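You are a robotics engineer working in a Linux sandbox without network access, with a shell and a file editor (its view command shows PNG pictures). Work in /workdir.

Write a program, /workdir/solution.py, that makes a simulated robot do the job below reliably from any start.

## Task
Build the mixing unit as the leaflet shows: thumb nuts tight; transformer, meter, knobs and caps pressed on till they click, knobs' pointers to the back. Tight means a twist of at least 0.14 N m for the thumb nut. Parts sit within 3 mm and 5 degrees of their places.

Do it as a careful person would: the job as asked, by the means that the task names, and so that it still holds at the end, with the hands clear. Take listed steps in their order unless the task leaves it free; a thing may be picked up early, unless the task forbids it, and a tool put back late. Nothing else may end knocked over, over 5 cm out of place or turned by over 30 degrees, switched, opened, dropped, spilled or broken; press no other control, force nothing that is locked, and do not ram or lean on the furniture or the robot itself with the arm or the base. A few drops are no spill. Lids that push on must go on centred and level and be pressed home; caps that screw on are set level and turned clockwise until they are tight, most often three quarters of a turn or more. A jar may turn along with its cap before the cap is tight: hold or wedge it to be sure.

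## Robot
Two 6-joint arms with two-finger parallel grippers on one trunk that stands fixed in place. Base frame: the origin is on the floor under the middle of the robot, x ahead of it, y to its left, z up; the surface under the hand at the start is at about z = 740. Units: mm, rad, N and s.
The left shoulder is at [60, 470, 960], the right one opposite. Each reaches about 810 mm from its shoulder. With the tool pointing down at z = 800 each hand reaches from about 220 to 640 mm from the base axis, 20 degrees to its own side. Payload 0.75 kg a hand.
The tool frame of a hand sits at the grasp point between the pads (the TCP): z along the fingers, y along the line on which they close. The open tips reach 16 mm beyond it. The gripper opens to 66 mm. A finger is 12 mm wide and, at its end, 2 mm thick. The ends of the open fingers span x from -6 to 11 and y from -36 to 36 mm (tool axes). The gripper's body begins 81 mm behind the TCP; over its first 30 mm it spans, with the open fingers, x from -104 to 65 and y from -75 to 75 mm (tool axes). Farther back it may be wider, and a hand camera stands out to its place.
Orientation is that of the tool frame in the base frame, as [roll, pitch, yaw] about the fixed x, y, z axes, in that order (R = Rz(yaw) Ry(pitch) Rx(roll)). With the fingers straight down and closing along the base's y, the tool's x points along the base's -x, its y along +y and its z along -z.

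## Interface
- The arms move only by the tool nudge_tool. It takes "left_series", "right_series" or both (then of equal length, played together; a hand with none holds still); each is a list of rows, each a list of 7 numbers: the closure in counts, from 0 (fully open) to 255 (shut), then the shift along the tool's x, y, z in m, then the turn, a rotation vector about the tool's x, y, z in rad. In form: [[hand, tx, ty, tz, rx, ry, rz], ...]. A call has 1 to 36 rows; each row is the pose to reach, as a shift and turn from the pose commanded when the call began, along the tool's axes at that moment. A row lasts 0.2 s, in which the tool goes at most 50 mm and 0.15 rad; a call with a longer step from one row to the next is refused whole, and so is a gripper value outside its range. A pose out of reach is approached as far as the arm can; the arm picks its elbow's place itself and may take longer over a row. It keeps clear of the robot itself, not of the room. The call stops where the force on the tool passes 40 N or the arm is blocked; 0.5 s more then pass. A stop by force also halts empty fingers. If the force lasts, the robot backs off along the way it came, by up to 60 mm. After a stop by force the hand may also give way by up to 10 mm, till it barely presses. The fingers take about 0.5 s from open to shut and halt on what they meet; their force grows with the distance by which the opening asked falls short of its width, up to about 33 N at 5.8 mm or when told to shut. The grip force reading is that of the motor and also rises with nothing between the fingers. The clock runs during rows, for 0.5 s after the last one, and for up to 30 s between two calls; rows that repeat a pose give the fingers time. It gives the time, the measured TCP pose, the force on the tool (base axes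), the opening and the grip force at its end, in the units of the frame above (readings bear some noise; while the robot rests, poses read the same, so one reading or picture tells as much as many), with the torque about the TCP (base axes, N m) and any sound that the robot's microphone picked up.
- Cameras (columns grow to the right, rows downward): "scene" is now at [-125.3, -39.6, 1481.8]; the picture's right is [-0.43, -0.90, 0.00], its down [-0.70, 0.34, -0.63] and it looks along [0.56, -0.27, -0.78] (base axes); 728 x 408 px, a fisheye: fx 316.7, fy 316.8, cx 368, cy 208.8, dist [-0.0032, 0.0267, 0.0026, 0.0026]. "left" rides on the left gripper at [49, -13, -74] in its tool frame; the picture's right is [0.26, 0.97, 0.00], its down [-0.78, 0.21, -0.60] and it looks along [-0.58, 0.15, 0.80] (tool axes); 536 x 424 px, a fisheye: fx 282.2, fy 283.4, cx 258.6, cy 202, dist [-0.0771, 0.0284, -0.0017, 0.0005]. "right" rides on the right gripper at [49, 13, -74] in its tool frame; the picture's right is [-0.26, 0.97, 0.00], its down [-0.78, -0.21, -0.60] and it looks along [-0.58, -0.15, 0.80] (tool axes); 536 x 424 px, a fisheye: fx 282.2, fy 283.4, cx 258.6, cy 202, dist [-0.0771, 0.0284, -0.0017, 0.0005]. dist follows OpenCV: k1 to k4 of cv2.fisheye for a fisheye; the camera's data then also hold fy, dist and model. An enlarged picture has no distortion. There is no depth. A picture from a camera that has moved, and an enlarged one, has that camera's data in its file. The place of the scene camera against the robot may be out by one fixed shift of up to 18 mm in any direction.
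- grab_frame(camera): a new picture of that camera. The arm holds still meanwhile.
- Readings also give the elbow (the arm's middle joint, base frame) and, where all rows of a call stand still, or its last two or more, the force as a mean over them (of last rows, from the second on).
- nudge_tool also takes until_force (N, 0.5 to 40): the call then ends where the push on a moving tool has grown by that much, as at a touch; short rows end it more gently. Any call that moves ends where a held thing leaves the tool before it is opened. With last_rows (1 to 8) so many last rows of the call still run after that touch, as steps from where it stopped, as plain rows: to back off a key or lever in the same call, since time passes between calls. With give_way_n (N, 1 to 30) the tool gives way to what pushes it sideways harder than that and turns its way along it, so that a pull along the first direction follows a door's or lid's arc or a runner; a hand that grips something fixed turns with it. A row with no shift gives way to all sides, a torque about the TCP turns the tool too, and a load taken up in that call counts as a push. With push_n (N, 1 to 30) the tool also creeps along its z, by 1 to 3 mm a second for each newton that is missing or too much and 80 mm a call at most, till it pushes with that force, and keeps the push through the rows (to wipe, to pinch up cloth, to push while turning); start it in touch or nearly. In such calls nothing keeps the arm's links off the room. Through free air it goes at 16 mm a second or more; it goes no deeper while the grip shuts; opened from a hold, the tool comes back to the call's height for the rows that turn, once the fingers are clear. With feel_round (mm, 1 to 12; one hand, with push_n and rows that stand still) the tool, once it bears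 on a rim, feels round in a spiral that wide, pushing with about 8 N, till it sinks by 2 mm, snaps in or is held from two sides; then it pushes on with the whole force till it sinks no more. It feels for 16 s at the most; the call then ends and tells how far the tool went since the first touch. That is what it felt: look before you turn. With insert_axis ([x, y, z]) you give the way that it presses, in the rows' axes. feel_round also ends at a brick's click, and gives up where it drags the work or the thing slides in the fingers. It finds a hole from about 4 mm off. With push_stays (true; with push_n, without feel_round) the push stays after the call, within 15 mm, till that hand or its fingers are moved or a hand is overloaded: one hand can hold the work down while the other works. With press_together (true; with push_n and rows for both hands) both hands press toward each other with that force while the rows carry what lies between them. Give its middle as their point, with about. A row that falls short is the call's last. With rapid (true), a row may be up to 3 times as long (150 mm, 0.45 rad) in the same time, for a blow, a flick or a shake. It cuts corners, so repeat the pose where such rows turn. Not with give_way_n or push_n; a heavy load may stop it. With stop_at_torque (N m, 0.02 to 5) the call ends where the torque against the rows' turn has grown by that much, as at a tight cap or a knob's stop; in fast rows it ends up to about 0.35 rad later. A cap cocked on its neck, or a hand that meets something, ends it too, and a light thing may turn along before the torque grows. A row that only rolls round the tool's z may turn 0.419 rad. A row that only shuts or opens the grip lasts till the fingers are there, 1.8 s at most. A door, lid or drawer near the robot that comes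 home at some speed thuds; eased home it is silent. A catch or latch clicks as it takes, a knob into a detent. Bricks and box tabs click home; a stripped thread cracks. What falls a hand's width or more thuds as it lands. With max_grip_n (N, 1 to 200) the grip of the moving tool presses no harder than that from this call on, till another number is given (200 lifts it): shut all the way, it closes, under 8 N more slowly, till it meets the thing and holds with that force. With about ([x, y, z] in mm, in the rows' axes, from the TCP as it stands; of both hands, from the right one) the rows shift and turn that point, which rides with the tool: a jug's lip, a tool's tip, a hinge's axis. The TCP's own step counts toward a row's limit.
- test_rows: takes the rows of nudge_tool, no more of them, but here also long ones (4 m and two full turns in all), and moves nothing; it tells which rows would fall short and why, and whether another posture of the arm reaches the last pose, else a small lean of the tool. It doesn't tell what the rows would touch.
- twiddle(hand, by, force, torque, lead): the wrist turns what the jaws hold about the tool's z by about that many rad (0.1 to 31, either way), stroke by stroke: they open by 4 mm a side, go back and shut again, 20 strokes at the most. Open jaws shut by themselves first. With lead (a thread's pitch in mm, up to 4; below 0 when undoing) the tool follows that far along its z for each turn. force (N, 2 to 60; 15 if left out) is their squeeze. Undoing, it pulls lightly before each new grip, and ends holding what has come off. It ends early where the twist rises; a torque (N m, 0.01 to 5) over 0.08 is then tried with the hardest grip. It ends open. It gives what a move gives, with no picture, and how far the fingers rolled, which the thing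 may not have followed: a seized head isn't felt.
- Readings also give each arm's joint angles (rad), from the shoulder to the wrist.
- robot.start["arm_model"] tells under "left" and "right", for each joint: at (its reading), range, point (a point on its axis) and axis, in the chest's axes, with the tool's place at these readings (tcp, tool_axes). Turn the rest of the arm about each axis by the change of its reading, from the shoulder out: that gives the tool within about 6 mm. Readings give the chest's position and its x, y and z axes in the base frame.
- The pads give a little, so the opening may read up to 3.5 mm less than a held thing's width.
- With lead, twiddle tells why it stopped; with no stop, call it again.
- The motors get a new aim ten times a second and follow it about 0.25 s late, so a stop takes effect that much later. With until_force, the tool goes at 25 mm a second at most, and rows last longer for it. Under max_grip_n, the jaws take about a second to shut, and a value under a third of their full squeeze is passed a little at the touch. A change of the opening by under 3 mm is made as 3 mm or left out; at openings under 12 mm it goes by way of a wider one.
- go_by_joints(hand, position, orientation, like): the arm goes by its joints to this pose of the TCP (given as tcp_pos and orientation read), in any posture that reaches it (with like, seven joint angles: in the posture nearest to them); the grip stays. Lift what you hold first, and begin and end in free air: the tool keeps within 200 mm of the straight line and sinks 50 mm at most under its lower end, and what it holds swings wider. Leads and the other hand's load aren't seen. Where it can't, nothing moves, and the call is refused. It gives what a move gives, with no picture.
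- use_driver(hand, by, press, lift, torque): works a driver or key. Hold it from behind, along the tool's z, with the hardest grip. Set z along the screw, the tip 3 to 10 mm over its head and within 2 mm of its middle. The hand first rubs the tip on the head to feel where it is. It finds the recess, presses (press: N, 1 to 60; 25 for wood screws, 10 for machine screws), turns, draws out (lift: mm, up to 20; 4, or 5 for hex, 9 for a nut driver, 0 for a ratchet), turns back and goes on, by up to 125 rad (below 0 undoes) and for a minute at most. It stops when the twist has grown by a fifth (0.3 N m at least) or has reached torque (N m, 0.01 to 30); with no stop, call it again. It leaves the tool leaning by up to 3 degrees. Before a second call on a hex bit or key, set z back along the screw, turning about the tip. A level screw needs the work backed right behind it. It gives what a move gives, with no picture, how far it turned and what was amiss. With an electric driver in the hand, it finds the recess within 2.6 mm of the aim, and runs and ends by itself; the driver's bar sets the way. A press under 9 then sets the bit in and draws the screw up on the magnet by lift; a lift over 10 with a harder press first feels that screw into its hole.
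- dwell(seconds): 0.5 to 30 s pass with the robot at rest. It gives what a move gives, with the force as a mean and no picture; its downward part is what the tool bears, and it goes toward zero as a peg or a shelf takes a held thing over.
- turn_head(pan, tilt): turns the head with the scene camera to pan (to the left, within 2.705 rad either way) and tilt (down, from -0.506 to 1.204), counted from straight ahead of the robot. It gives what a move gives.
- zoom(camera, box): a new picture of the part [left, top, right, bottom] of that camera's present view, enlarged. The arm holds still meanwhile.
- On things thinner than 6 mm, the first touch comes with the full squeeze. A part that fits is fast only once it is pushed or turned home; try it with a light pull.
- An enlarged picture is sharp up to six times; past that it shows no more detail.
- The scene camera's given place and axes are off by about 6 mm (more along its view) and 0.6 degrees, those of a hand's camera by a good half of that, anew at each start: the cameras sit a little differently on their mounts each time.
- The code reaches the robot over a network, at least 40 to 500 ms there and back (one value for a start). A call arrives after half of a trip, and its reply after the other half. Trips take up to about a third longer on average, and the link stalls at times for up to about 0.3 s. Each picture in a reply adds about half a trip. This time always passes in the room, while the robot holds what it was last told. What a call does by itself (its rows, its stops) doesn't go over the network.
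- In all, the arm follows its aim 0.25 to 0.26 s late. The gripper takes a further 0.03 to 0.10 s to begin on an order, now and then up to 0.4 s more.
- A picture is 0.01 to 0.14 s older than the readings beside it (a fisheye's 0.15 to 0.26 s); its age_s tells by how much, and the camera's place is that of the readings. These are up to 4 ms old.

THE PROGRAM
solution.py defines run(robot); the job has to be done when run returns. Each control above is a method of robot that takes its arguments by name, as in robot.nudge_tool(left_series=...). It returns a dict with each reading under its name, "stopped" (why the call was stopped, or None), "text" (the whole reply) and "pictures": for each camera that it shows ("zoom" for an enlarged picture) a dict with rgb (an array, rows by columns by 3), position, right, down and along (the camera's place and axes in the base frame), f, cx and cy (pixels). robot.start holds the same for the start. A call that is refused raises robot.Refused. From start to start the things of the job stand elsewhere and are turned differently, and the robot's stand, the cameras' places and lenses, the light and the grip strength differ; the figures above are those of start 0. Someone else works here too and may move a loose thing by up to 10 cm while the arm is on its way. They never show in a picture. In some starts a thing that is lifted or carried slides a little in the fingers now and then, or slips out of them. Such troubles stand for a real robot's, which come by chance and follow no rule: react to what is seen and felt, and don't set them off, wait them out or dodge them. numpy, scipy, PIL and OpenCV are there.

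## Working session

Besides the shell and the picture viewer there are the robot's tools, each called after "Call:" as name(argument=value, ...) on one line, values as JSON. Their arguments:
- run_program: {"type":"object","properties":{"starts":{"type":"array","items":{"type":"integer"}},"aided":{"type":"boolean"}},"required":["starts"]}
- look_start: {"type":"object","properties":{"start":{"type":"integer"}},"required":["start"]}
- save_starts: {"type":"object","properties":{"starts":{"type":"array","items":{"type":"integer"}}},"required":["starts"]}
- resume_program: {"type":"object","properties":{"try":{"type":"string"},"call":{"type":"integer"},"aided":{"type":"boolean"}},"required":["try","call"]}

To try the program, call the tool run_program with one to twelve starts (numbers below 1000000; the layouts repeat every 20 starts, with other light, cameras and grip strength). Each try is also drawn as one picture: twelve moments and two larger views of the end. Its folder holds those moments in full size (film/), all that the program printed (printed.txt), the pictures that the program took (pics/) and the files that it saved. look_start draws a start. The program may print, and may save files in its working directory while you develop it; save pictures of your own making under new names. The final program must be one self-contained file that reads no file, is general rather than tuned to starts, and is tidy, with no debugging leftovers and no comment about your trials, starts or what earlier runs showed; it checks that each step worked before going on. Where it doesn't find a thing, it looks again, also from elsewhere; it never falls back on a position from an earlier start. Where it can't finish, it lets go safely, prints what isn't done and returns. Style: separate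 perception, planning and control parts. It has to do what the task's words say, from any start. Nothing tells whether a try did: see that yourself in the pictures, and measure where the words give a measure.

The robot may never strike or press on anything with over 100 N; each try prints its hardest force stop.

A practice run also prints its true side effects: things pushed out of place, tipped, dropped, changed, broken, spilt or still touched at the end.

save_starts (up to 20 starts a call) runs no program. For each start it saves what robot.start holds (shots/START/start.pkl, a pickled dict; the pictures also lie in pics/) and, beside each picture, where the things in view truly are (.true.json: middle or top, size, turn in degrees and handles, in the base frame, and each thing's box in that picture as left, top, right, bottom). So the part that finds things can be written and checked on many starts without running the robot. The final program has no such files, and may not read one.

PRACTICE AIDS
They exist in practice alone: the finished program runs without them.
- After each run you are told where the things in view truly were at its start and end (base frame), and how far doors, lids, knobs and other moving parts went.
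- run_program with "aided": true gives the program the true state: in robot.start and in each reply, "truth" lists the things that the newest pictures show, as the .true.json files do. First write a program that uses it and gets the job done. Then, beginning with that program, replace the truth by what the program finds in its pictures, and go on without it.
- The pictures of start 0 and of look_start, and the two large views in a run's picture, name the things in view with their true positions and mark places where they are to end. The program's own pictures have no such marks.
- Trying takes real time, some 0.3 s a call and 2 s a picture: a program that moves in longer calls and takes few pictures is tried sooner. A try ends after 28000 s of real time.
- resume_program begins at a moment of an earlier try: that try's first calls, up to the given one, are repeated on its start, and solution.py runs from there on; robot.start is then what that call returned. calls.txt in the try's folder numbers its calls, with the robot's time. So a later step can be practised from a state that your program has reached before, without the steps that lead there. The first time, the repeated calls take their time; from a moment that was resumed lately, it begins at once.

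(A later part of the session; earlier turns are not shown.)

View /tmp/r46.png

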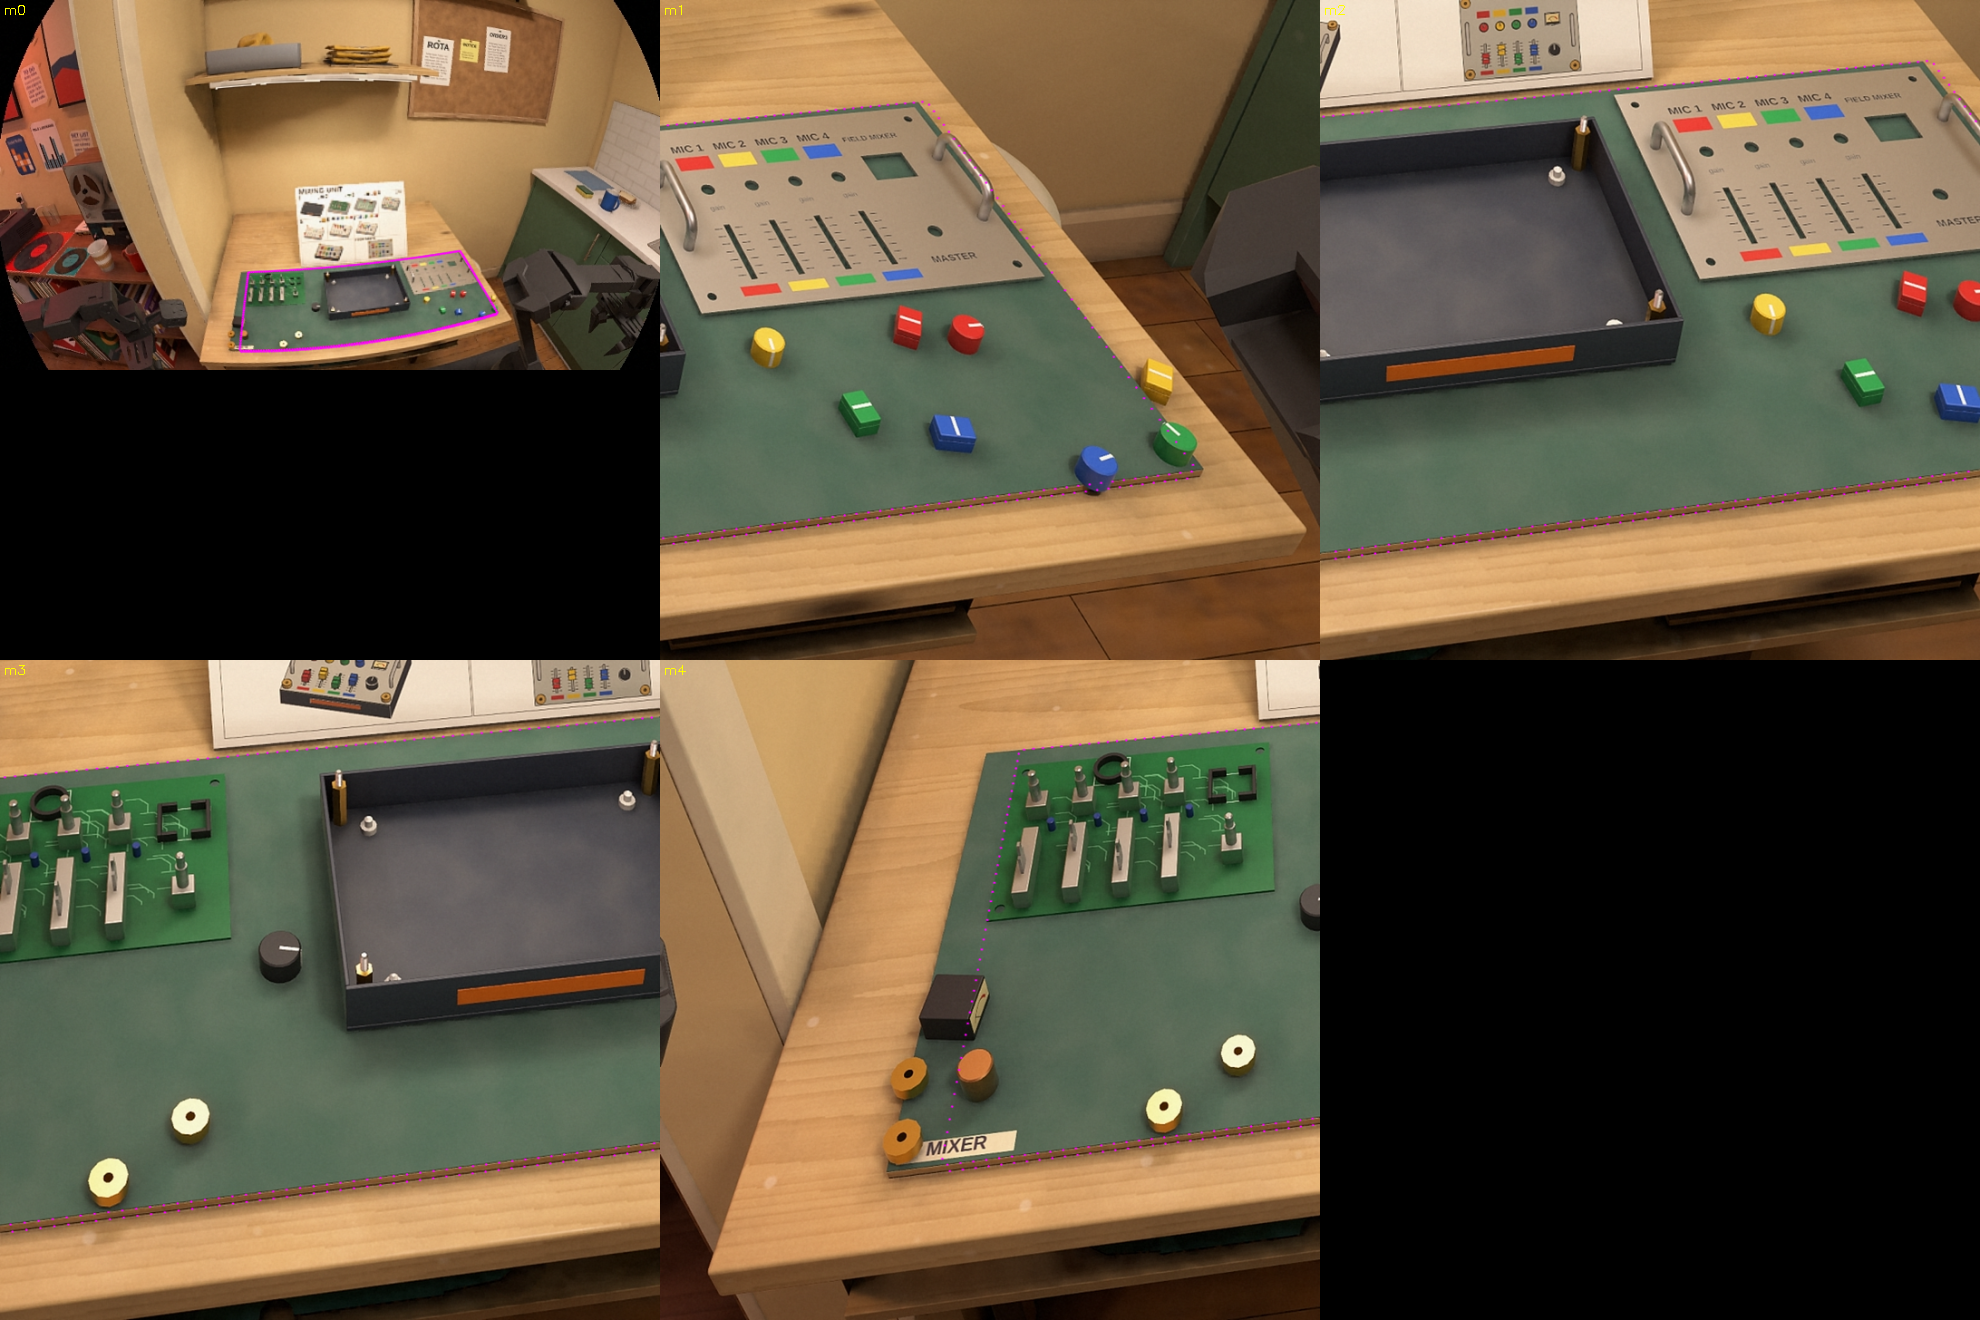

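```bash
cd /workdir && sed -n '/STEP 2/,/TROUBLE/p' runs/032_start121/out.txt | grep -v settle | cut -c1-200 | head -70
```

```text
[138 213s] STEP 2 the board
[138 213s] case needs 15
[141 216s]     sight case 0.88 359 [-1.02  0.71 -0.28 -6.06  1.72 -1.52]
[146 220s]     sight case 0.85 422 [ 3.82 -0.53  1.1   7.64 -2.96 -4.16]
[146 220s] case needs 12
[149 222s]     sight case 0.87 363 [-0.01 -0.2  -0.14 -4.62  1.26 -4.98]
[154 227s]     sight case 0.86 385 [ 2.34 -0.31  1.5   6.56  0.61 -1.72]
[154 227s] case needs 9
[157 229s]     sight case 0.88 356 [ 0.58 -0.26 -0.08 -3.11  0.74 -3.41]
[162 234s]     sight case 0.86 382 [ 2.71  0.06  0.8   5.   -1.19  1.01]
[162 234s] grip 0.7862697937228851 20.000000000314866
[166 237s]     sight board 0.77 1006 [-0.98  0.54 -0.36  1.01  1.37 -3.01]
[169 239s]     at grip [-0.96 -0.98 -0.59 -4.71  6.91 -1.5 ]
[172 242s]     hold 0.81 [-0.24 -0.18 -1.34  5.52  3.81 -7.56] 15.5
[174 244s]     hold 0.8 [-0.05 -0.01  0.04  2.67  1.41 -1.49] 15.5
[176 248s]     hold 0.81 [0.07 0.01 0.04 1.96 1.25 0.68] 15.5
[176 249s]     sight case 0.88 205 [ 0.37 -1.95 -1.05 -4.26  9.22 -9.23]
[178 251s]     hold 0.84 [ 0.03 -0.02 -0.18  1.62  0.75 -0.53] 15.5
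[178 251s]     sight case 0.88 307 [ 0.48  0.75 -0.64 -0.7   4.48  2.4 ]
[186 260s]     hold 0.81 [-0.27 -0.01  0.18 -0.95 -2.76 -2.65] 15.5
[186 260s]    dip (0, 0) [ 0.11 -0.05  2.72 -8.47  4.39  1.86] [0.1, 0.4, -0.8]
[188 263s]     hold 0.74 [-0.05  0.03 -0.01 -7.11 -3.6   0.31] 15.5
[188 264s]    sunk [ 0.91  1.24  0.65  1.09 -4.04  1.57]
[190 266s] CHECKPOINT s2 call 190
[190 266s] STEP 3 the meter at [ 28. -74.]
[190 266s] case needs 9
[193 268s]     sight case 0.88 423 [-0.01  0.87 -1.27 -9.31 -1.71  1.36]
[198 274s]     sight case 0.88 449 [ 2.64 -0.25 -0.56 -5.19 -5.21  4.99]
[198 274s] case needs 9
[201 276s]     sight case 0.89 394 [ -0.1    0.13  -1.58 -10.69  -2.95  -6.24]
[206 282s]     sight case 0.89 449 [ 3.72  0.35 -1.31 -5.89 -6.61 -0.18]
[206 282s] case needs 9
[209 283s]     sight case 0.9 389 [ -0.6   -0.39  -1.38 -11.84  -2.62  -0.46]
[214 290s]     sight case 0.88 448 [ 3.15 -0.07 -1.04 -7.19 -5.18 -0.2 ]
[220 295s]     view left ('meter', 0.93, 114, array([352. , 126.2, 760.2]), 90, 0, 0)
[224 299s]     view left ('meter', 0.89, 159, array([350.5, 126. , 760.4]), 89, 71, 80)
[224 299s] relay meter left 2.37 [33, 42] [330.55  43.19 750.54] 0.9702957262759965
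[230 303s]     track 0.77 [ 0.32 -0.55 -0.69 -0.32 -1.83 19.28]
[232 304s]     at grip [ 0.34  0.68  1.6   4.57 -1.74  0.34]
[237 308s]     hold 0.76 [ 0.52 -0.   -0.34  4.77 -8.45 10.58] 30.7
[241 314s]     put [-1.21  1.76 -0.39  9.42  5.66 -3.79]
[249 319s]     view left ('meter', 0.71, 122, array([330.3,  44.4, 763.1]), 1, 35, 79)
[249 319s] fit meter 0.23 0
[254 324s]     track 0.62 [ -2.55   0.23  -2.35 -18.59  24.59 -10.58]
[256 325s]     at grip [-0.17 -0.82 -2.51 -2.58 -2.07  3.34]
[260 328s]     hold 0.66 [ 0.6  -0.03 -2.17  5.63 -4.5   6.53] 30.7
[265 333s]     hold 0.61 [-0.1   0.04  0.01 -1.42 -0.61 -1.55] 30.7
[265 333s]     sight case 0.88 685 [-1.16  0.38  0.11 -5.69  0.77  0.61]
[265 333s]     seat 0.93 484 [0.24 0.17 0.23] [0.02 0.02 0.07]
[272 340s]    dip (0, 0) sunk 1.57 [1.15 0.69 5.93 1.39 6.79 4.31] [1.5, 0.9, -1.0]
[273 341s]    sunk [ 2.49  0.97  4.95  3.69 -2.42 -0.57]
[274 344s]    press 8 [  2.39   0.7    5.06   3.09 -14.23   1.18] [-2.6, -0.6, 2.4] 0
[275 347s]    press 15 [  2.08   0.7    4.88   3.51 -10.18   5.18] [-3.6, -0.6, -0.2] 0
[276 349s]    press 22 [  2.78   0.6    4.65   3.16 -15.19   5.18] [1.7, 0.6, 4.3] 0
[277 353s]    press 29 [  2.29   0.61   4.68   3.39 -10.22   1.17] [-3.2, -1.5, 0.7] 0
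[278 356s]    press 35 [  2.69   0.6    3.98   1.46 -11.07   7.08] [0.0, 1.2, 1.9] 0
[280 358s]     hold 0.6 [ 0.06 -0.03 -0.81  7.79 -9.17 -3.36] 30.7
[283 361s]     sight case 0.79 1070 [ 0.11 -0.13 -0.09 -6.3   2.72  0.02]
[284 362s]    mounted meter [0.47, 0.39, 0.34] [-1.06  0.92 -2.6  13.43 -2.58  4.24] [([484.0, -323.0, 780.0], [761.0, 798.0], -91.0, 63)]
[287 364s]     sight case 0.72 1047 [ 0.67 -0.07 -0.14 -3.84  0.67 -0.6 ]
[288 365s]    mounted meter [0.32, 0.31, 0.32] [ -1.61   0.52   8.64 -13.11  24.96 -11.9 ] [([484.0, -323.0, 780.0], [761.0, 798.0], -91.0, 63)]
[293 368s]     sight case 0.73 1045 [-0.18  0.07 -0.31 -3.94 -3.43  3.16]
[294 369s]    mounted meter [0.3, 0.25, 0.19] [ -0.91  -1.65   1.88 -43.67 -29.22  16.07] [([484.0, -323.0, 780.0], [761.0, 798.0], -91.0, 63)]
[299 373s]     sight case 0.77 1026 [ 0.1  -0.11 -0.36  0.99  0.91 -0.91]
[300 374s]    mounted meter [0.15, 0.2, 0.27] [ -0.13  -1.38   9.92  24.98 -36.08   6.04] [([484.0, -323.0, 780.0], [761.0, 798.0], -91.0, 63)]
[300 374s] TROUBLE the meter has not stayed on its seat
```

```bash
cd /workdir; cp -r src backup/src_0845; wc -l src/*.py dev/*.py; ls runs | tail -20
```

```text
   116 src/a_geometry.py
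   121 src/b_shape.py
   293 src/c_things.py
   286 src/d_vision.py
    96 src/f_kinematics.py
    91 src/g_cameras.py
   177 src/h_control.py
    70 src/i_survey.py
   201 src/j_parts.py
   161 src/k_planning.py
   176 src/l_grips.py
   196 src/m_bench.py
   408 src/n_hand.py
   253 src/p_job.py
    87 dev/base0.py
     4 dev/build.py
    26 dev/e1.py
    23 dev/e10.py
    18 dev/e11.py
     8 dev/e12.py
     9 dev/e13.py
    23 dev/e14.py
    12 dev/e15.py
     9 dev/e16.py
    24 dev/e17.py
    38 dev/e2.py
    31 dev/e3.py
    26 dev/e4.py
    13 dev/e5.py
    23 dev/e6.py
    30 dev/e7.py
    42 dev/e8.py
    33 dev/e9.py
     7 dev/ed.py
    35 dev/g1.py
    14 dev/g10.py
    23 dev/g11.py
     4 dev/g12.py
    11 dev/g13.py
    19 dev/g14.py
    17 dev/g15.py
    17 dev/g16.py
    15 dev/g2.py
    59 dev/g3.py
    20 dev/g4.py
    33 dev/g5.py
    18 dev/g6.py
    28 dev/g7.py
    31 dev/g8.py
    19 dev/g9.py
     7 dev/h1.py
     3 dev/h2.py
    15 dev/h3.py
    10 dev/h4.py
    34 dev/h5.py
    13 dev/h6.py
    30 dev/h7.py
    12 dev/lay.py
    73 dev/lib.py
    10 dev/m1.py
    11 dev/m2.py
    16 dev/mont.py
    10 dev/names.py
    52 dev/p1.py
     8 dev/p2.py
    32 dev/p3.py
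    10 dev/p4.py
    15 dev/p5.py
    10 dev/p6.py
    12 dev/p7.py
    22 dev/p8.py
    13 dev/rect.py
    15 dev/s1.py
    25 dev/s2.py
    13 dev/s3.py
    12 dev/s4.py
    54 dev/tail.py
  4031 total
016_start106
017_start106
018_start106
019_start106
020_start106
021_start106
022_start106
023_start106
024_start106
025_start106
026_start106
027_start106
028_start106
029_start106
030_start106
031_start106
032_start120
032_start121
032_start125
032_start135
```

```bash
cd /workdir; cat src/a_geometry.py src/b_shape.py src/c_things.py
```

```text
import copy
import heapq
from collections import namedtuple
from functools import cached_property, partial
from itertools import chain, islice

import cv2
import numpy as np
from scipy.spatial import ConvexHull
from scipy.spatial.transform import Rotation

# =====================================================================================
# Geometry. Lengths are in mm, angles in rad, poses are 4 x 4 matrices.
# =====================================================================================

EX, EY, EZ = np.eye(3)
DEG = np.pi / 180


def pose(R=np.eye(3), p=(0, 0, 0)):
    T = np.eye(4)
    T[:3, :3] = R
    T[:3, 3] = p
    return T


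def inv(T):
    return pose(T[:3, :3].T, -T[:3, :3].T @ T[:3, 3])


def apply(T, points):
    return np.asarray(points, float) @ T[:3, :3].T + T[:3, 3]


def unit(v):
    v = np.asarray(v, float)
    return v / (np.linalg.norm(v, axis=-1, keepdims=True) + 1e-12)


def norm(v):
    return float(np.linalg.norm(v))


def grid(*axes):
    return np.stack(np.meshgrid(*axes), -1).reshape(-1, len(axes))


def rot(vector):
    return cv2.Rodrigues(np.asarray(vector, float))[0]


def rotvec(R):
    return Rotation.from_matrix(R[:3, :3]).as_rotvec()


def rx(a):
    return rot(EX * a)


def ry(a):
    return rot(EY * a)


def rz(a):
    return rot(EZ * a)


def wrap(a, period=2 * np.pi):
    return (a + period / 2) % period - period / 2


def heading(v):
    return float(np.arctan2(v[1], v[0]))


def angle_between(a, b):
    return float(np.arccos(np.clip(unit(a) @ unit(b), -1, 1)))


def turn_onto(a, b):
    """The least rotation that takes direction a to direction b."""
    return rot(unit(np.cross(a, b)) * angle_between(a, b))


def shifted(T, d):
    return pose(T[:3, :3], T[:3, 3] + d)


def turned(T, R, about):
    return pose(R @ T[:3, :3], R @ (T[:3, 3] - about) + about)


def flat_pose(x, y, z, yaw=0.0):
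    return pose(rz(yaw), (x, y, z))


def blend(A, B, share):
    R = rot(rotvec(B[:3, :3] @ A[:3, :3].T) * share) @ A[:3, :3]
    return pose(R, A[:3, 3] + (B[:3, 3] - A[:3, 3]) * share)


def gap(A, B):
    """Distance and angle between two poses."""
    return norm(A[:3, 3] - B[:3, 3]), norm(rotvec(A[:3, :3] @ B[:3, :3].T))


def difference(A, B):
    """The shift and the turn, in base axes, that lead from pose B to pose A."""
    return np.r_[A[:3, 3] - B[:3, 3], rotvec(A[:3, :3] @ B[:3, :3].T)]


def twists(origins, axes, point):
    """How a point shifts and turns per unit of turn about each axis: one column an axis."""
    return np.c_[np.cross(axes, point - origins), axes].T


class Shape:
    """A rigid thing made of boxes, upright cylinders and convex blocks, with the edges that it shows."""

    def __init__(self, step):
        self.step = step
        self.rows = np.zeros((0, 11))
        self.boxes = np.zeros((0, 6))
        self.cylinders = np.zeros((0, 5))
        self.blocks = []
        self.marks = np.zeros((0, 3, 3))
        self.bounds = np.array([[np.inf] * 3, [-np.inf] * 3])

    def _enclose(self, x, y, z0, z1, dx, dy):
        self.bounds = np.array([np.minimum(self.bounds[0], (x - dx / 2, y - dy / 2, z0)),
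                                np.maximum(self.bounds[1], (x + dx / 2, y + dy / 2, z1))])

    def _add(self, points, tangents, facing=(0, 0, 0), radius=0.0, weight=1.0):
        rows = np.zeros((len(points), 11))
        rows[:, :3], rows[:, 3:6], rows[:, 6:9], rows[:, 9], rows[:, 10] = points, tangents, facing, radius, weight
        self.rows = np.vstack([self.rows, rows])

    def line(self, a, b, **more):
        a, b = np.asarray(a, float), np.asarray(b, float)
        n = max(2, int(norm(b - a) / self.step + 0.537))
        self._add(a + (b - a) * ((np.arange(n) + 0.5) / n)[:, None], unit(b - a), **more)

    def loop(self, corners, **more):
        for a, b in zip(corners, np.roll(corners, -1, 0)):
            self.line(a, b, **more)

    def rectangle(self, x, y, z, dx, dy, **more):
        self.loop([(x + i * dx / 2, y + j * dy / 2, z) for i, j in ((1, 1), (-1, 1), (-1, -1), (1, -1))], **more)

    def circle(self, x, y, z, diameter, **more):
        n = max(10, int(np.pi * diameter / self.step + 0.537))
        a = np.arange(n) * 2 * np.pi / n
        out = np.c_[np.cos(a), np.sin(a), 0 * a]
        self._add((x, y, z) + out * diameter / 2, np.cross(EZ, out), **more)

    def box(self, x, y, z0, z1, dx, dy, edges="tsb", **more):
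        """edges: t for those of the top, s for the upright ones, b for those of the bottom."""
        self._enclose(x, y, z0, z1, dx, dy)
        self.boxes = np.vstack([self.boxes, [x, y, (z0 + z1) / 2, dx / 2, dy / 2, (z1 - z0) / 2]])
        for z in [z1] * ("t" in edges) + [z0] * ("b" in edges):
            self.rectangle(x, y, z, dx, dy, **more)
        for i, j in ((1, 1), (-1, 1), (-1, -1), (1, -1)) * ("s" in edges):
            self.line((x + i * dx / 2, y + j * dy / 2, z0), (x + i * dx / 2, y + j * dy / 2, z1), **more)

    def cylinder(self, x, y, z0, z1, diameter, edges="tsb", **more):
        self._enclose(x, y, z0, z1, diameter, diameter)
        self.cylinders = np.vstack([self.cylinders, [x, y, z0, z1, diameter / 2]])
        for z in [z1] * ("t" in edges) + [z0] * ("b" in edges):
            self.circle(x, y, z, diameter, **more)
        for side in (1, -1) * ("s" in edges):
            self.line((x, y, z0), (x, y, z1), radius=side * diameter / 2, **more)

    def mark(self, light, dark, facing):
        """Pairs of spots on a face, of which the first are the lighter."""
        self.marks = np.vstack([self.marks, np.stack(np.broadcast_arrays(light, dark, facing), 1)])

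    def block(self, corners):
        self.blocks.append(ConvexHull(corners).equations)

    def add(self, other, at):
        """Takes in another shape that stands unturned at a place."""
        x, y, z = at
        self.rows = np.vstack([self.rows, other.rows + np.r_[at, np.zeros(8)]])
        self.boxes = np.vstack([self.boxes, other.boxes + (x, y, z, 0, 0, 0)])
        self.cylinders = np.vstack([self.cylinders, other.cylinders + (x, y, z, z, 0)])
        self.bounds = np.array([np.minimum(self.bounds[0], other.bounds[0] + at),
                                np.maximum(self.bounds[1], other.bounds[1] + at)])

    def drop_covered_edges(self):
        eyes = np.array([(0, 0, 1), (1, 1, 1), (1, -1, 1), (-1, 1, 1), (-1, -1, 1)]) * 1e3
        self.rows = self.rows[~np.all([self.hides(self.edge_points(eye), eye) for eye in eyes], 0)]

    def hides(self, points, eye, margin=-0.2):
        """Which of the lines from the points to the eye pass through the shape, grown by the margin."""
        d = eye - points
        d = np.where(np.abs(d) < 1e-6, 1e-6, d)
        hidden = np.zeros(len(points), bool)
        if len(self.boxes):
            offset = (self.boxes[:, :3] - points[:, None]) / d[:, None]
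            half = np.abs((self.boxes[:, 3:] + margin) / d[:, None])
            hidden |= (np.maximum((offset - half).max(2), 0) < np.minimum((offset + half).min(2), 1)).any(1)
        if len(self.cylinders):
            c = self.cylinders
            offset = c[:, :2] - points[:, None, :2]
            dd = (d[:, :2] ** 2).sum(1)[:, None]
            mid = (offset * d[:, None, :2]).sum(2) / dd
            half2 = mid ** 2 - ((offset ** 2).sum(2) - (c[:, 4] + margin) ** 2) / dd
            half = np.sqrt(np.maximum(half2, 0))
            za, zb = ((z - points[:, 2:]) / d[:, 2:] for z in (c[:, 2] - margin, c[:, 3] + margin))
            enter = np.maximum(np.maximum(mid - half, np.minimum(za, zb)), 0)
            hidden |= (enter < np.minimum(np.minimum(mid + half, np.maximum(za, zb)), 1)).any(1)
        for faces in self.blocks:
            rate = d @ faces[:, :3].T
            t = (margin - points @ faces[:, :3].T - faces[:, 3]) / np.where(np.abs(rate) < 1e-9, 1e-9, rate)
            enter, leave = np.where(rate < 0, t, 0).max(1), np.where(rate >= 0, t, 1).min(1)
            hidden |= np.maximum(enter, 0) < np.minimum(leave, 1)
        return hidden

    def distance(self, points):
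        """Distance of each point from the boxes and cylinders; it is negative inside them."""
        b, c = self.boxes, self.cylinders
        P = points[:, None]
        beyond_box = np.abs(P - b[:, :3]) - b[:, 3:]
        beyond_cylinder = np.dstack([np.linalg.norm(P[..., :2] - c[:, :2], axis=2) - c[:, 4],
                                     np.maximum(c[:, 2] - P[..., 2], P[..., 2] - c[:, 3])])
        return np.hstack([np.linalg.norm(np.maximum(d, 0), axis=2) + np.minimum(d.max(2), 0)
                          for d in (beyond_box, beyond_cylinder)]).min(1)

    def edge_points(self, eye):
        """All edge points, with the outlines of cylinders placed as seen from the eye."""
        points, radius = self.rows[:, :3], self.rows[:, 9:10]
        to_eye = (eye - points) * (1, 1, 0)
        c = np.clip(np.abs(radius) / (np.linalg.norm(to_eye, axis=1, keepdims=True) + 1e-9), 0, 1)
        u = unit(to_eye)
        return points + np.abs(radius) * c * u + radius * np.sqrt(1 - c * c) * np.cross(EZ, u)


# =====================================================================================
# The kit, the hand and the workplace. In a thing's own frame x points to the back,
# y to the left and z up, from the middle of its underside.
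# =====================================================================================

TABLE_TOP = 740.0
MAT_TOP = 748.0
MAT_SIZE = (339.0, 878.5)
TABLE_AREA = ((-215.0, -482.0), (160.0, 530.0))
CHANNELS = {"red": 80.0, "yellow": 44.0, "green": 8.0, "blue": -28.0}
GAIN_X = 22.0
MASTER_AT = (-40.0, -74.0)
METER_AT = (28.0, -74.0)
TRANSFORMER_AT = (58.0, 26.0)
FADER_X = -38.0
TANG_X = dict(zip(CHANNELS, (-46.1, -30.1, -52.1, -36.1)))
STUDS = [(77.0, 117.0), (-77.0, -117.0), (77.0, -117.0), (-77.0, 117.0)]
PEGS = [(66.0, 97.0), (66.0, -97.0), (-66.0, 97.0)]
POTS = [(GAIN_X, y) for y in CHANNELS.values()] + [MASTER_AT]
BOARD_LEVEL, PEG_TOP, PANEL_LEVEL, STUD_TOP = 11.3, 17.0, 43.0, 55.0
CASE_RIM, BOARD_THICKNESS, PANEL_THICKNESS = 42.3, 1.6, 2.5
SHAFT_TOP, TANG_TOP = 46.5, 47.5


def mat_shape():
    s = Shape(8.0)
    s.box(0, 0, TABLE_TOP - MAT_TOP, 0, *MAT_SIZE, edges="tb")
    return s


def case_shape(step=2.5):
    s = Shape(step)
    a, b, wall, top, floor = 89.7, 129.6, 2.3, CASE_RIM, 5.6
    s.box(0, 0, 0, floor, 2 * a, 2 * b, edges="")
    for j in (1, -1):
        s.box(0, j * (b - wall / 2), 0, top, 2 * a, wall, edges="")
        s.box(j * (a - wall / 2), 0, 0, top, wall, 2 * b, edges="")
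        for i in (1, -1):
            s.line((i * a, j * b, 3), (i * a, j * b, top))
            s.cylinder(i * 66, j * 97, floor, BOARD_LEVEL, 11.7, edges="tb")
    for x, y in STUDS:
        s.cylinder(x, y, floor, PANEL_LEVEL, 10.3, edges="ts")
        s.cylinder(x, y, PANEL_LEVEL, STUD_TOP - 1, 4.9, edges="ts")
        s.circle(x, y, STUD_TOP, 3.0)
    for x, y in PEGS:
        s.cylinder(x, y, BOARD_LEVEL, PEG_TOP - 1, 5.9, edges="s")
        s.circle(x, y, PEG_TOP, 5.0)
    s.rectangle(0, 0, top, 2 * a, 2 * b)
    s.rectangle(0, 0, top, 2 * (a - wall), 2 * (b - wall))
    s.rectangle(0, 0, floor, 2 * (a - wall), 2 * (b - wall), weight=0.3)
    s.rectangle(0, 0, 3.3, 2 * a, 2 * b, weight=0.3)
    s.loop([(-a - 0.3, y, z) for y, z in ((60, 16.1), (-60, 16.1), (-60, 31), (60, 31))], facing=-EX)
    return s


def board_shape(step=2.5):
    s = Shape(step)
    z = BOARD_THICKNESS
    s.box(0, 0, 0, z, 150, 210, edges="t")
    for x, y in PEGS:
        s.circle(x, y, z, 7.2, facing=EZ)
    for x, y in POTS:
        s.box(x, y, z, 16.6, 15.7, 15.7)
        s.cylinder(x, y, 16.6, 34.9, 8.1)
        s.cylinder(x, y, 34.9, SHAFT_TOP - 1, 5.7)
        s.circle(x, y, SHAFT_TOP, 3.7)
    for colour, y in CHANNELS.items():
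        s.box(FADER_X, y, z, 18.6, 59.7, 11.7)
        s.box(TANG_X[colour], y, 18.6, 38.7, 11.9, 2.1, edges="ts")
        s.box(TANG_X[colour], y, 38.7, TANG_TOP - 1.5, 5.7, 2.1, edges="sb")
        s.rectangle(TANG_X[colour], y, TANG_TOP, 4.0, 2.0)
        s.cylinder(4, y - 12, z, 11, 5.5)
    s.cylinder(*TRANSFORMER_AT, z, 8.4, 28.8, edges="tb")
    s.circle(*TRANSFORMER_AT, 8.4, 22.6)
    x, y = METER_AT
    a, b, wall, slit = 15.3, 19.3, 2.8, 5.1
    for j in (1, -1):
        s.box(x, y + j * (b - wall / 2), z, 9.1, 2 * a, wall, edges="")
        for i in (1, -1):
            s.box(x + i * (a - wall / 2), y + j * (b + slit) / 2, z, 9.1, wall, b - slit, edges="")
        for level in (z, 9.1):
            s.loop([(x + u, y + j * v, level) for u, v in (
                (a, slit), (a, b), (-a, b), (-a, slit), (wall - a, slit), (wall - a, b - wall),
                (a - wall, b - wall), (a - wall, slit))])
    return s


def panel_shape():
    s = Shape(2.5)
    z = PANEL_THICKNESS
    s.box(0, 0, 0, z, 180, 260, edges="t")
    for x, y in STUDS:
        s.circle(x, y, z, 5.9, facing=EZ)
    for x, y in POTS:
        s.circle(x, y, z, 10.2, facing=EZ)
    for y in CHANNELS.values():
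        s.rectangle(-40, y, z, 51.8, 4.6, facing=EZ)
        s.rectangle(50.4, y - 0.27, z, 14, 28, facing=EZ)
        s.rectangle(-75.75, y - 0.27, z, 8.3, 28, facing=EZ)
    s.rectangle(*METER_AT, z, 26.5, 34.5, facing=EZ)
    for y in (117, -117):
        s.box(0, y, 28.5, 36.5, 72, 8, edges="")
        for x in (32, -32):
            s.cylinder(x, y, z, 28.5, 8, edges="s")
    return s


def room_shape():
    """The table, the door jamb on its left and the leaning leaflet, in the frame of the mat."""
    s = Shape(1.0)
    s.box(0, 0, -500, TABLE_TOP - MAT_TOP, 2000, 2000, edges="")
    s.box(0, 0, -500, 0, *MAT_SIZE, edges="")
    s.box(462, 618, -500, 1500, 1000, 160, edges="")
    for low in range(0, 280, 40):
        s.box(284 + 0.4 * low, 0, low, low + 40, 200, 440, edges="")
    return s


def stand_shape():
    s = Shape(1.0)
    s.box(-200, 0, 0, 835, 790, 1400, edges="")
    return s


MAT, CASE, BOARD, PANEL = mat_shape(), case_shape(), board_shape(), panel_shape()
ROOM, STAND = room_shape(), stand_shape()


class Kind:
    """A kind of small part.

    Its plain body, a box or a cylinder from the height low to the top, is what a search looks for. The whole
    shape then tells which way round the part is; a turn by period about its axis leaves it as it was.
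    """

    def __init__(self, name, size, colours, period, add_details, is_round=True, low=0.0):
        self.name, self.colours, self.period, self.is_round, self.low = name, colours, period, is_round, low
        self.size = np.array(size, float)
        self.height = size[2]
        self.middle = np.array([0, 0, (low + self.height) / 2])
        self.plain, self.shape = Shape(1.5), Shape(0.8)
        if not period:
            add_details(self.plain, size[0], self.height)
        elif is_round:
            self.plain.cylinder(0, 0, 0, self.height, size[0])
        else:
            self.plain.box(0, 0, 0, self.height, *size[:2])
        add_details(self.shape, size[0], self.height)
        spins = np.arange(0, period, 5 * DEG if is_round else np.pi) if period else [0]
        self.turns = np.array([[turned(np.eye(4), rx(flip) @ rz(spin), self.middle) for spin in spins]
                               for flip in (0, np.pi)])
        self.skin = self.shape.edge_points(EX * 1e3)[::2]

    def resting_turns(self):
        """How the plain body may lie on a level top, up to a turn about the upright."""
        turns = [np.eye(3), rx(np.pi / 2)] + [ry(np.pi / 2)] * (not self.is_round)
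        return turns + [R @ rx(np.pi) for R in turns] * (self.low > 0)


def nut_details(s, diameter, top):
    s.cylinder(0, 0, 3.9, top, diameter)
    s.cylinder(0, 0, 0, 3.9, 14.4)
    for z, facing in ((top, EZ), (0, -EZ)):
        s.circle(0, 0, z, 5.5, facing=facing)
        s.mark(grid([-4, 4], [-4, 0, 4], [z]), z * EZ, facing)


def transformer_details(s, diameter, top):
    s.cylinder(0, 0, 1.5, top - 1, diameter, edges="ts", weight=0.6)
    s.circle(0, 0, 1.5, diameter, facing=EZ, weight=0.4)
    s.cylinder(0, 0, top - 1, top, diameter - 2, edges="t")
    s.cylinder(0, 0, 0, 1.5, diameter - 2.5, edges="")
    s.circle(0, 0, 0, diameter - 2.5, facing=-EZ)


def knob_details(s, diameter, top):
    r = diameter / 2
    s.cylinder(0, 0, 0, top - 1, diameter)
    s.cylinder(0, 0, top - 1, top, diameter - 2, edges="t", weight=0.7)
    s.circle(0, 0, 0, 6.7, facing=-EZ)
    s.rectangle((r - 1) / 2, 0, top + 0.3, r - 1, 2.2, facing=EZ, weight=2.0)
    pointer, stripe = grid(np.linspace(2, r - 2.5, 4), [0], [top]), grid([r], [0], np.linspace(5, 13, 3))
    for side in (1, -1):
        s.line((r + 0.2, side * 1.1, 2), (r + 0.2, side * 1.1, top - 2), facing=EX)
        s.mark(pointer, pointer + side * 2.5 * EY, EZ)
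        s.mark(stripe, stripe @ rz(side * 3 / r), EX)


def cap_details(s, length, top):
    s.box(0, 0, 0, 9.8, length, 15, edges="sb")
    s.rectangle(0, 0, 9.8, length, 15, weight=0.6)
    s.box(0, 0, 9.8, top - 0.3, length - 0.3, 14.5, edges="ts")
    s.rectangle(0, 0, top + 0.2, 2.1, 13, facing=EZ, weight=2.0)
    s.rectangle(0, 0, 0, 7.2, 3.5, facing=-EZ, weight=0.5)
    stripe = grid([0], np.linspace(-5, 5, 4), [top])
    for side in (1, -1):
        s.mark(stripe, stripe + side * 3 * EX, EZ)


def meter_details(s, depth, top):
    s.box(0, 0, 0.3, top - 0.4, depth, 31.4)
    s.rectangle(1, 0, top - 0.2, 18, 29, facing=EZ)
    across = np.linspace(-12, 12, 12)
    s.mark(grid([8], across, [top]), grid([-9.8], across, [top]), EZ)


NUT = Kind("thumb nut", (21.55, 21.55, 13), ("orange", "yellow"), 0, nut_details, low=4)
TRANSFORMER = Kind("transformer", (21.85, 21.85, 24), ("orange", "yellow"), 0, transformer_details)
METER = Kind("meter", (23.4, 31.4, 33.8), ("black", "orange", "yellow"), 2 * np.pi, meter_details, is_round=False)
MASTER = Kind("master knob", (27.8, 27.8, 17), ("black",), 2 * np.pi, knob_details)
KNOB = Kind("gain knob", (19.85, 19.85, 17), tuple(CHANNELS), 2 * np.pi, knob_details)
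CAP = Kind("fader cap", (21.6, 15, 15), tuple(CHANNELS), np.pi, cap_details, is_round=False)
KINDS = (NUT, TRANSFORMER, METER, MASTER, KNOB, CAP)


ON_BOARD, ON_PANEL = BOARD_LEVEL + BOARD_THICKNESS, PANEL_LEVEL + PANEL_THICKNESS


class Seat:
    """The place of a part on the unit. The part meets it entry mm higher up."""

    def __init__(self, kind, colour, at, level, top):
        self.kind, self.colour = kind, colour
        self.place = pose(p=(*at, level))
        self.entry = top - level
        self.name = f"{colour} {kind.name}" if colour else kind.name

    def takes(self, part):
        return part.kind is self.kind and self.colour in (None, part.colour)

    def shape_on(self, unit_shape):
        """The unit's shape with only the edges round this seat, of the case or the board that bears it."""
        bearer = Shape(0.7)
        bearer.add(*((case_shape(0.7), (0, 0, 0)) if self.kind is NUT else (board_shape(0.7), (0, 0, BOARD_LEVEL))))
        away = np.abs(bearer.rows[:, :2] - self.place[:2, 3])
        bearer.rows[(away > self.kind.size[:2] / 2 + 4).any(1), 10] *= 0.2
        s = copy.copy(unit_shape)
        s.step = bearer.step
        s.rows = bearer.rows[(away < 45).all(1) & (bearer.rows[:, 2] > min(self.place[2, 3], ON_PANEL) + 0.3)]
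        return s


BOARD_SEATS = [Seat(METER, None, METER_AT, ON_BOARD, BOARD_LEVEL + 9.1),
               Seat(TRANSFORMER, None, TRANSFORMER_AT, ON_BOARD, BOARD_LEVEL + 8.4)]
NUT_SEATS = [Seat(NUT, None, at, ON_PANEL, STUD_TOP) for at in STUDS]
KNOB_SEATS = [Seat(KNOB if colour else MASTER, colour, at, ON_PANEL + 2, BOARD_LEVEL + SHAFT_TOP)
              for colour, at in zip([None, *CHANNELS], POTS[-1:] + POTS)]
CAP_SEATS = [Seat(CAP, colour, (TANG_X[colour], y), ON_PANEL + 3, BOARD_LEVEL + TANG_TOP)
             for colour, y in CHANNELS.items()]

TIP = 17.5
PAD = np.array([3.0, 0.0, TIP])
FULL_OPENING, TAPER = 66.0, 0.099


def finger_point(side, opening, x, z, outward=0.0):
    """A point on or behind the inner face of a finger, in the tool's frame."""
    return np.array([x - 0.75 + 0.0043 * z, side * (opening / 2 + 0.14 + TAPER * (16 - z) + 0.008 * x + outward), z])


def finger_blocks(side, opening):
    """The corners of two convex blocks that enclose a finger."""
    tip = [(9.1, TIP, 0), (-1, TIP, 0), (9.1, TIP, 1.6), (-1, TIP, 1.6)]
    waist = [(18.3, -30, 0), (-17.6, -30, 0), (18.3, -30, 18.4), (-17.6, -30, 12)]
    root = [(28, -46, 0), (28, -46, 18), (-25, -50, 0), (22, -81, 0), (22, -81, 18), (-25, -81, 0), (-25, -81, 18)]
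    return [np.array([finger_point(side, opening, *c) for c in corners]) for corners in (tip + waist, waist + root)]


def fingers_shape(opening):
    s = Shape(1.0)
    for side in (1, -1):
        def at(*place):
            return finger_point(side, opening, *place)
        inward = -side * EY
        s.line(at(9.09, 17.97), at(-1, 17.88), facing=inward)
        s.line(at(-1, 17.88), at(-24.5, -50), facing=inward)
        s.line(at(2.82, 0.1), at(-13.8, -48), facing=inward)
        s.line(at(2.82, 0.1), at(9.9, -36), facing=inward)
        s.line(at(9.09, 17.97), at(18.3, -30), facing=inward, weight=0.3)
        s.line(at(9.09, 17.97, 1.57), at(15.54, -15.6, 13.35), weight=0.5)
    return s


def hand_shape(opening):
    """What the hand hides from its own camera."""
    s = Shape(1.0)
    for side in (1, -1):
        for corners in finger_blocks(side, opening):
            s.block(corners)
    s.box(-45, 0, -130, -72, 130, 150, edges="")
    return s
```

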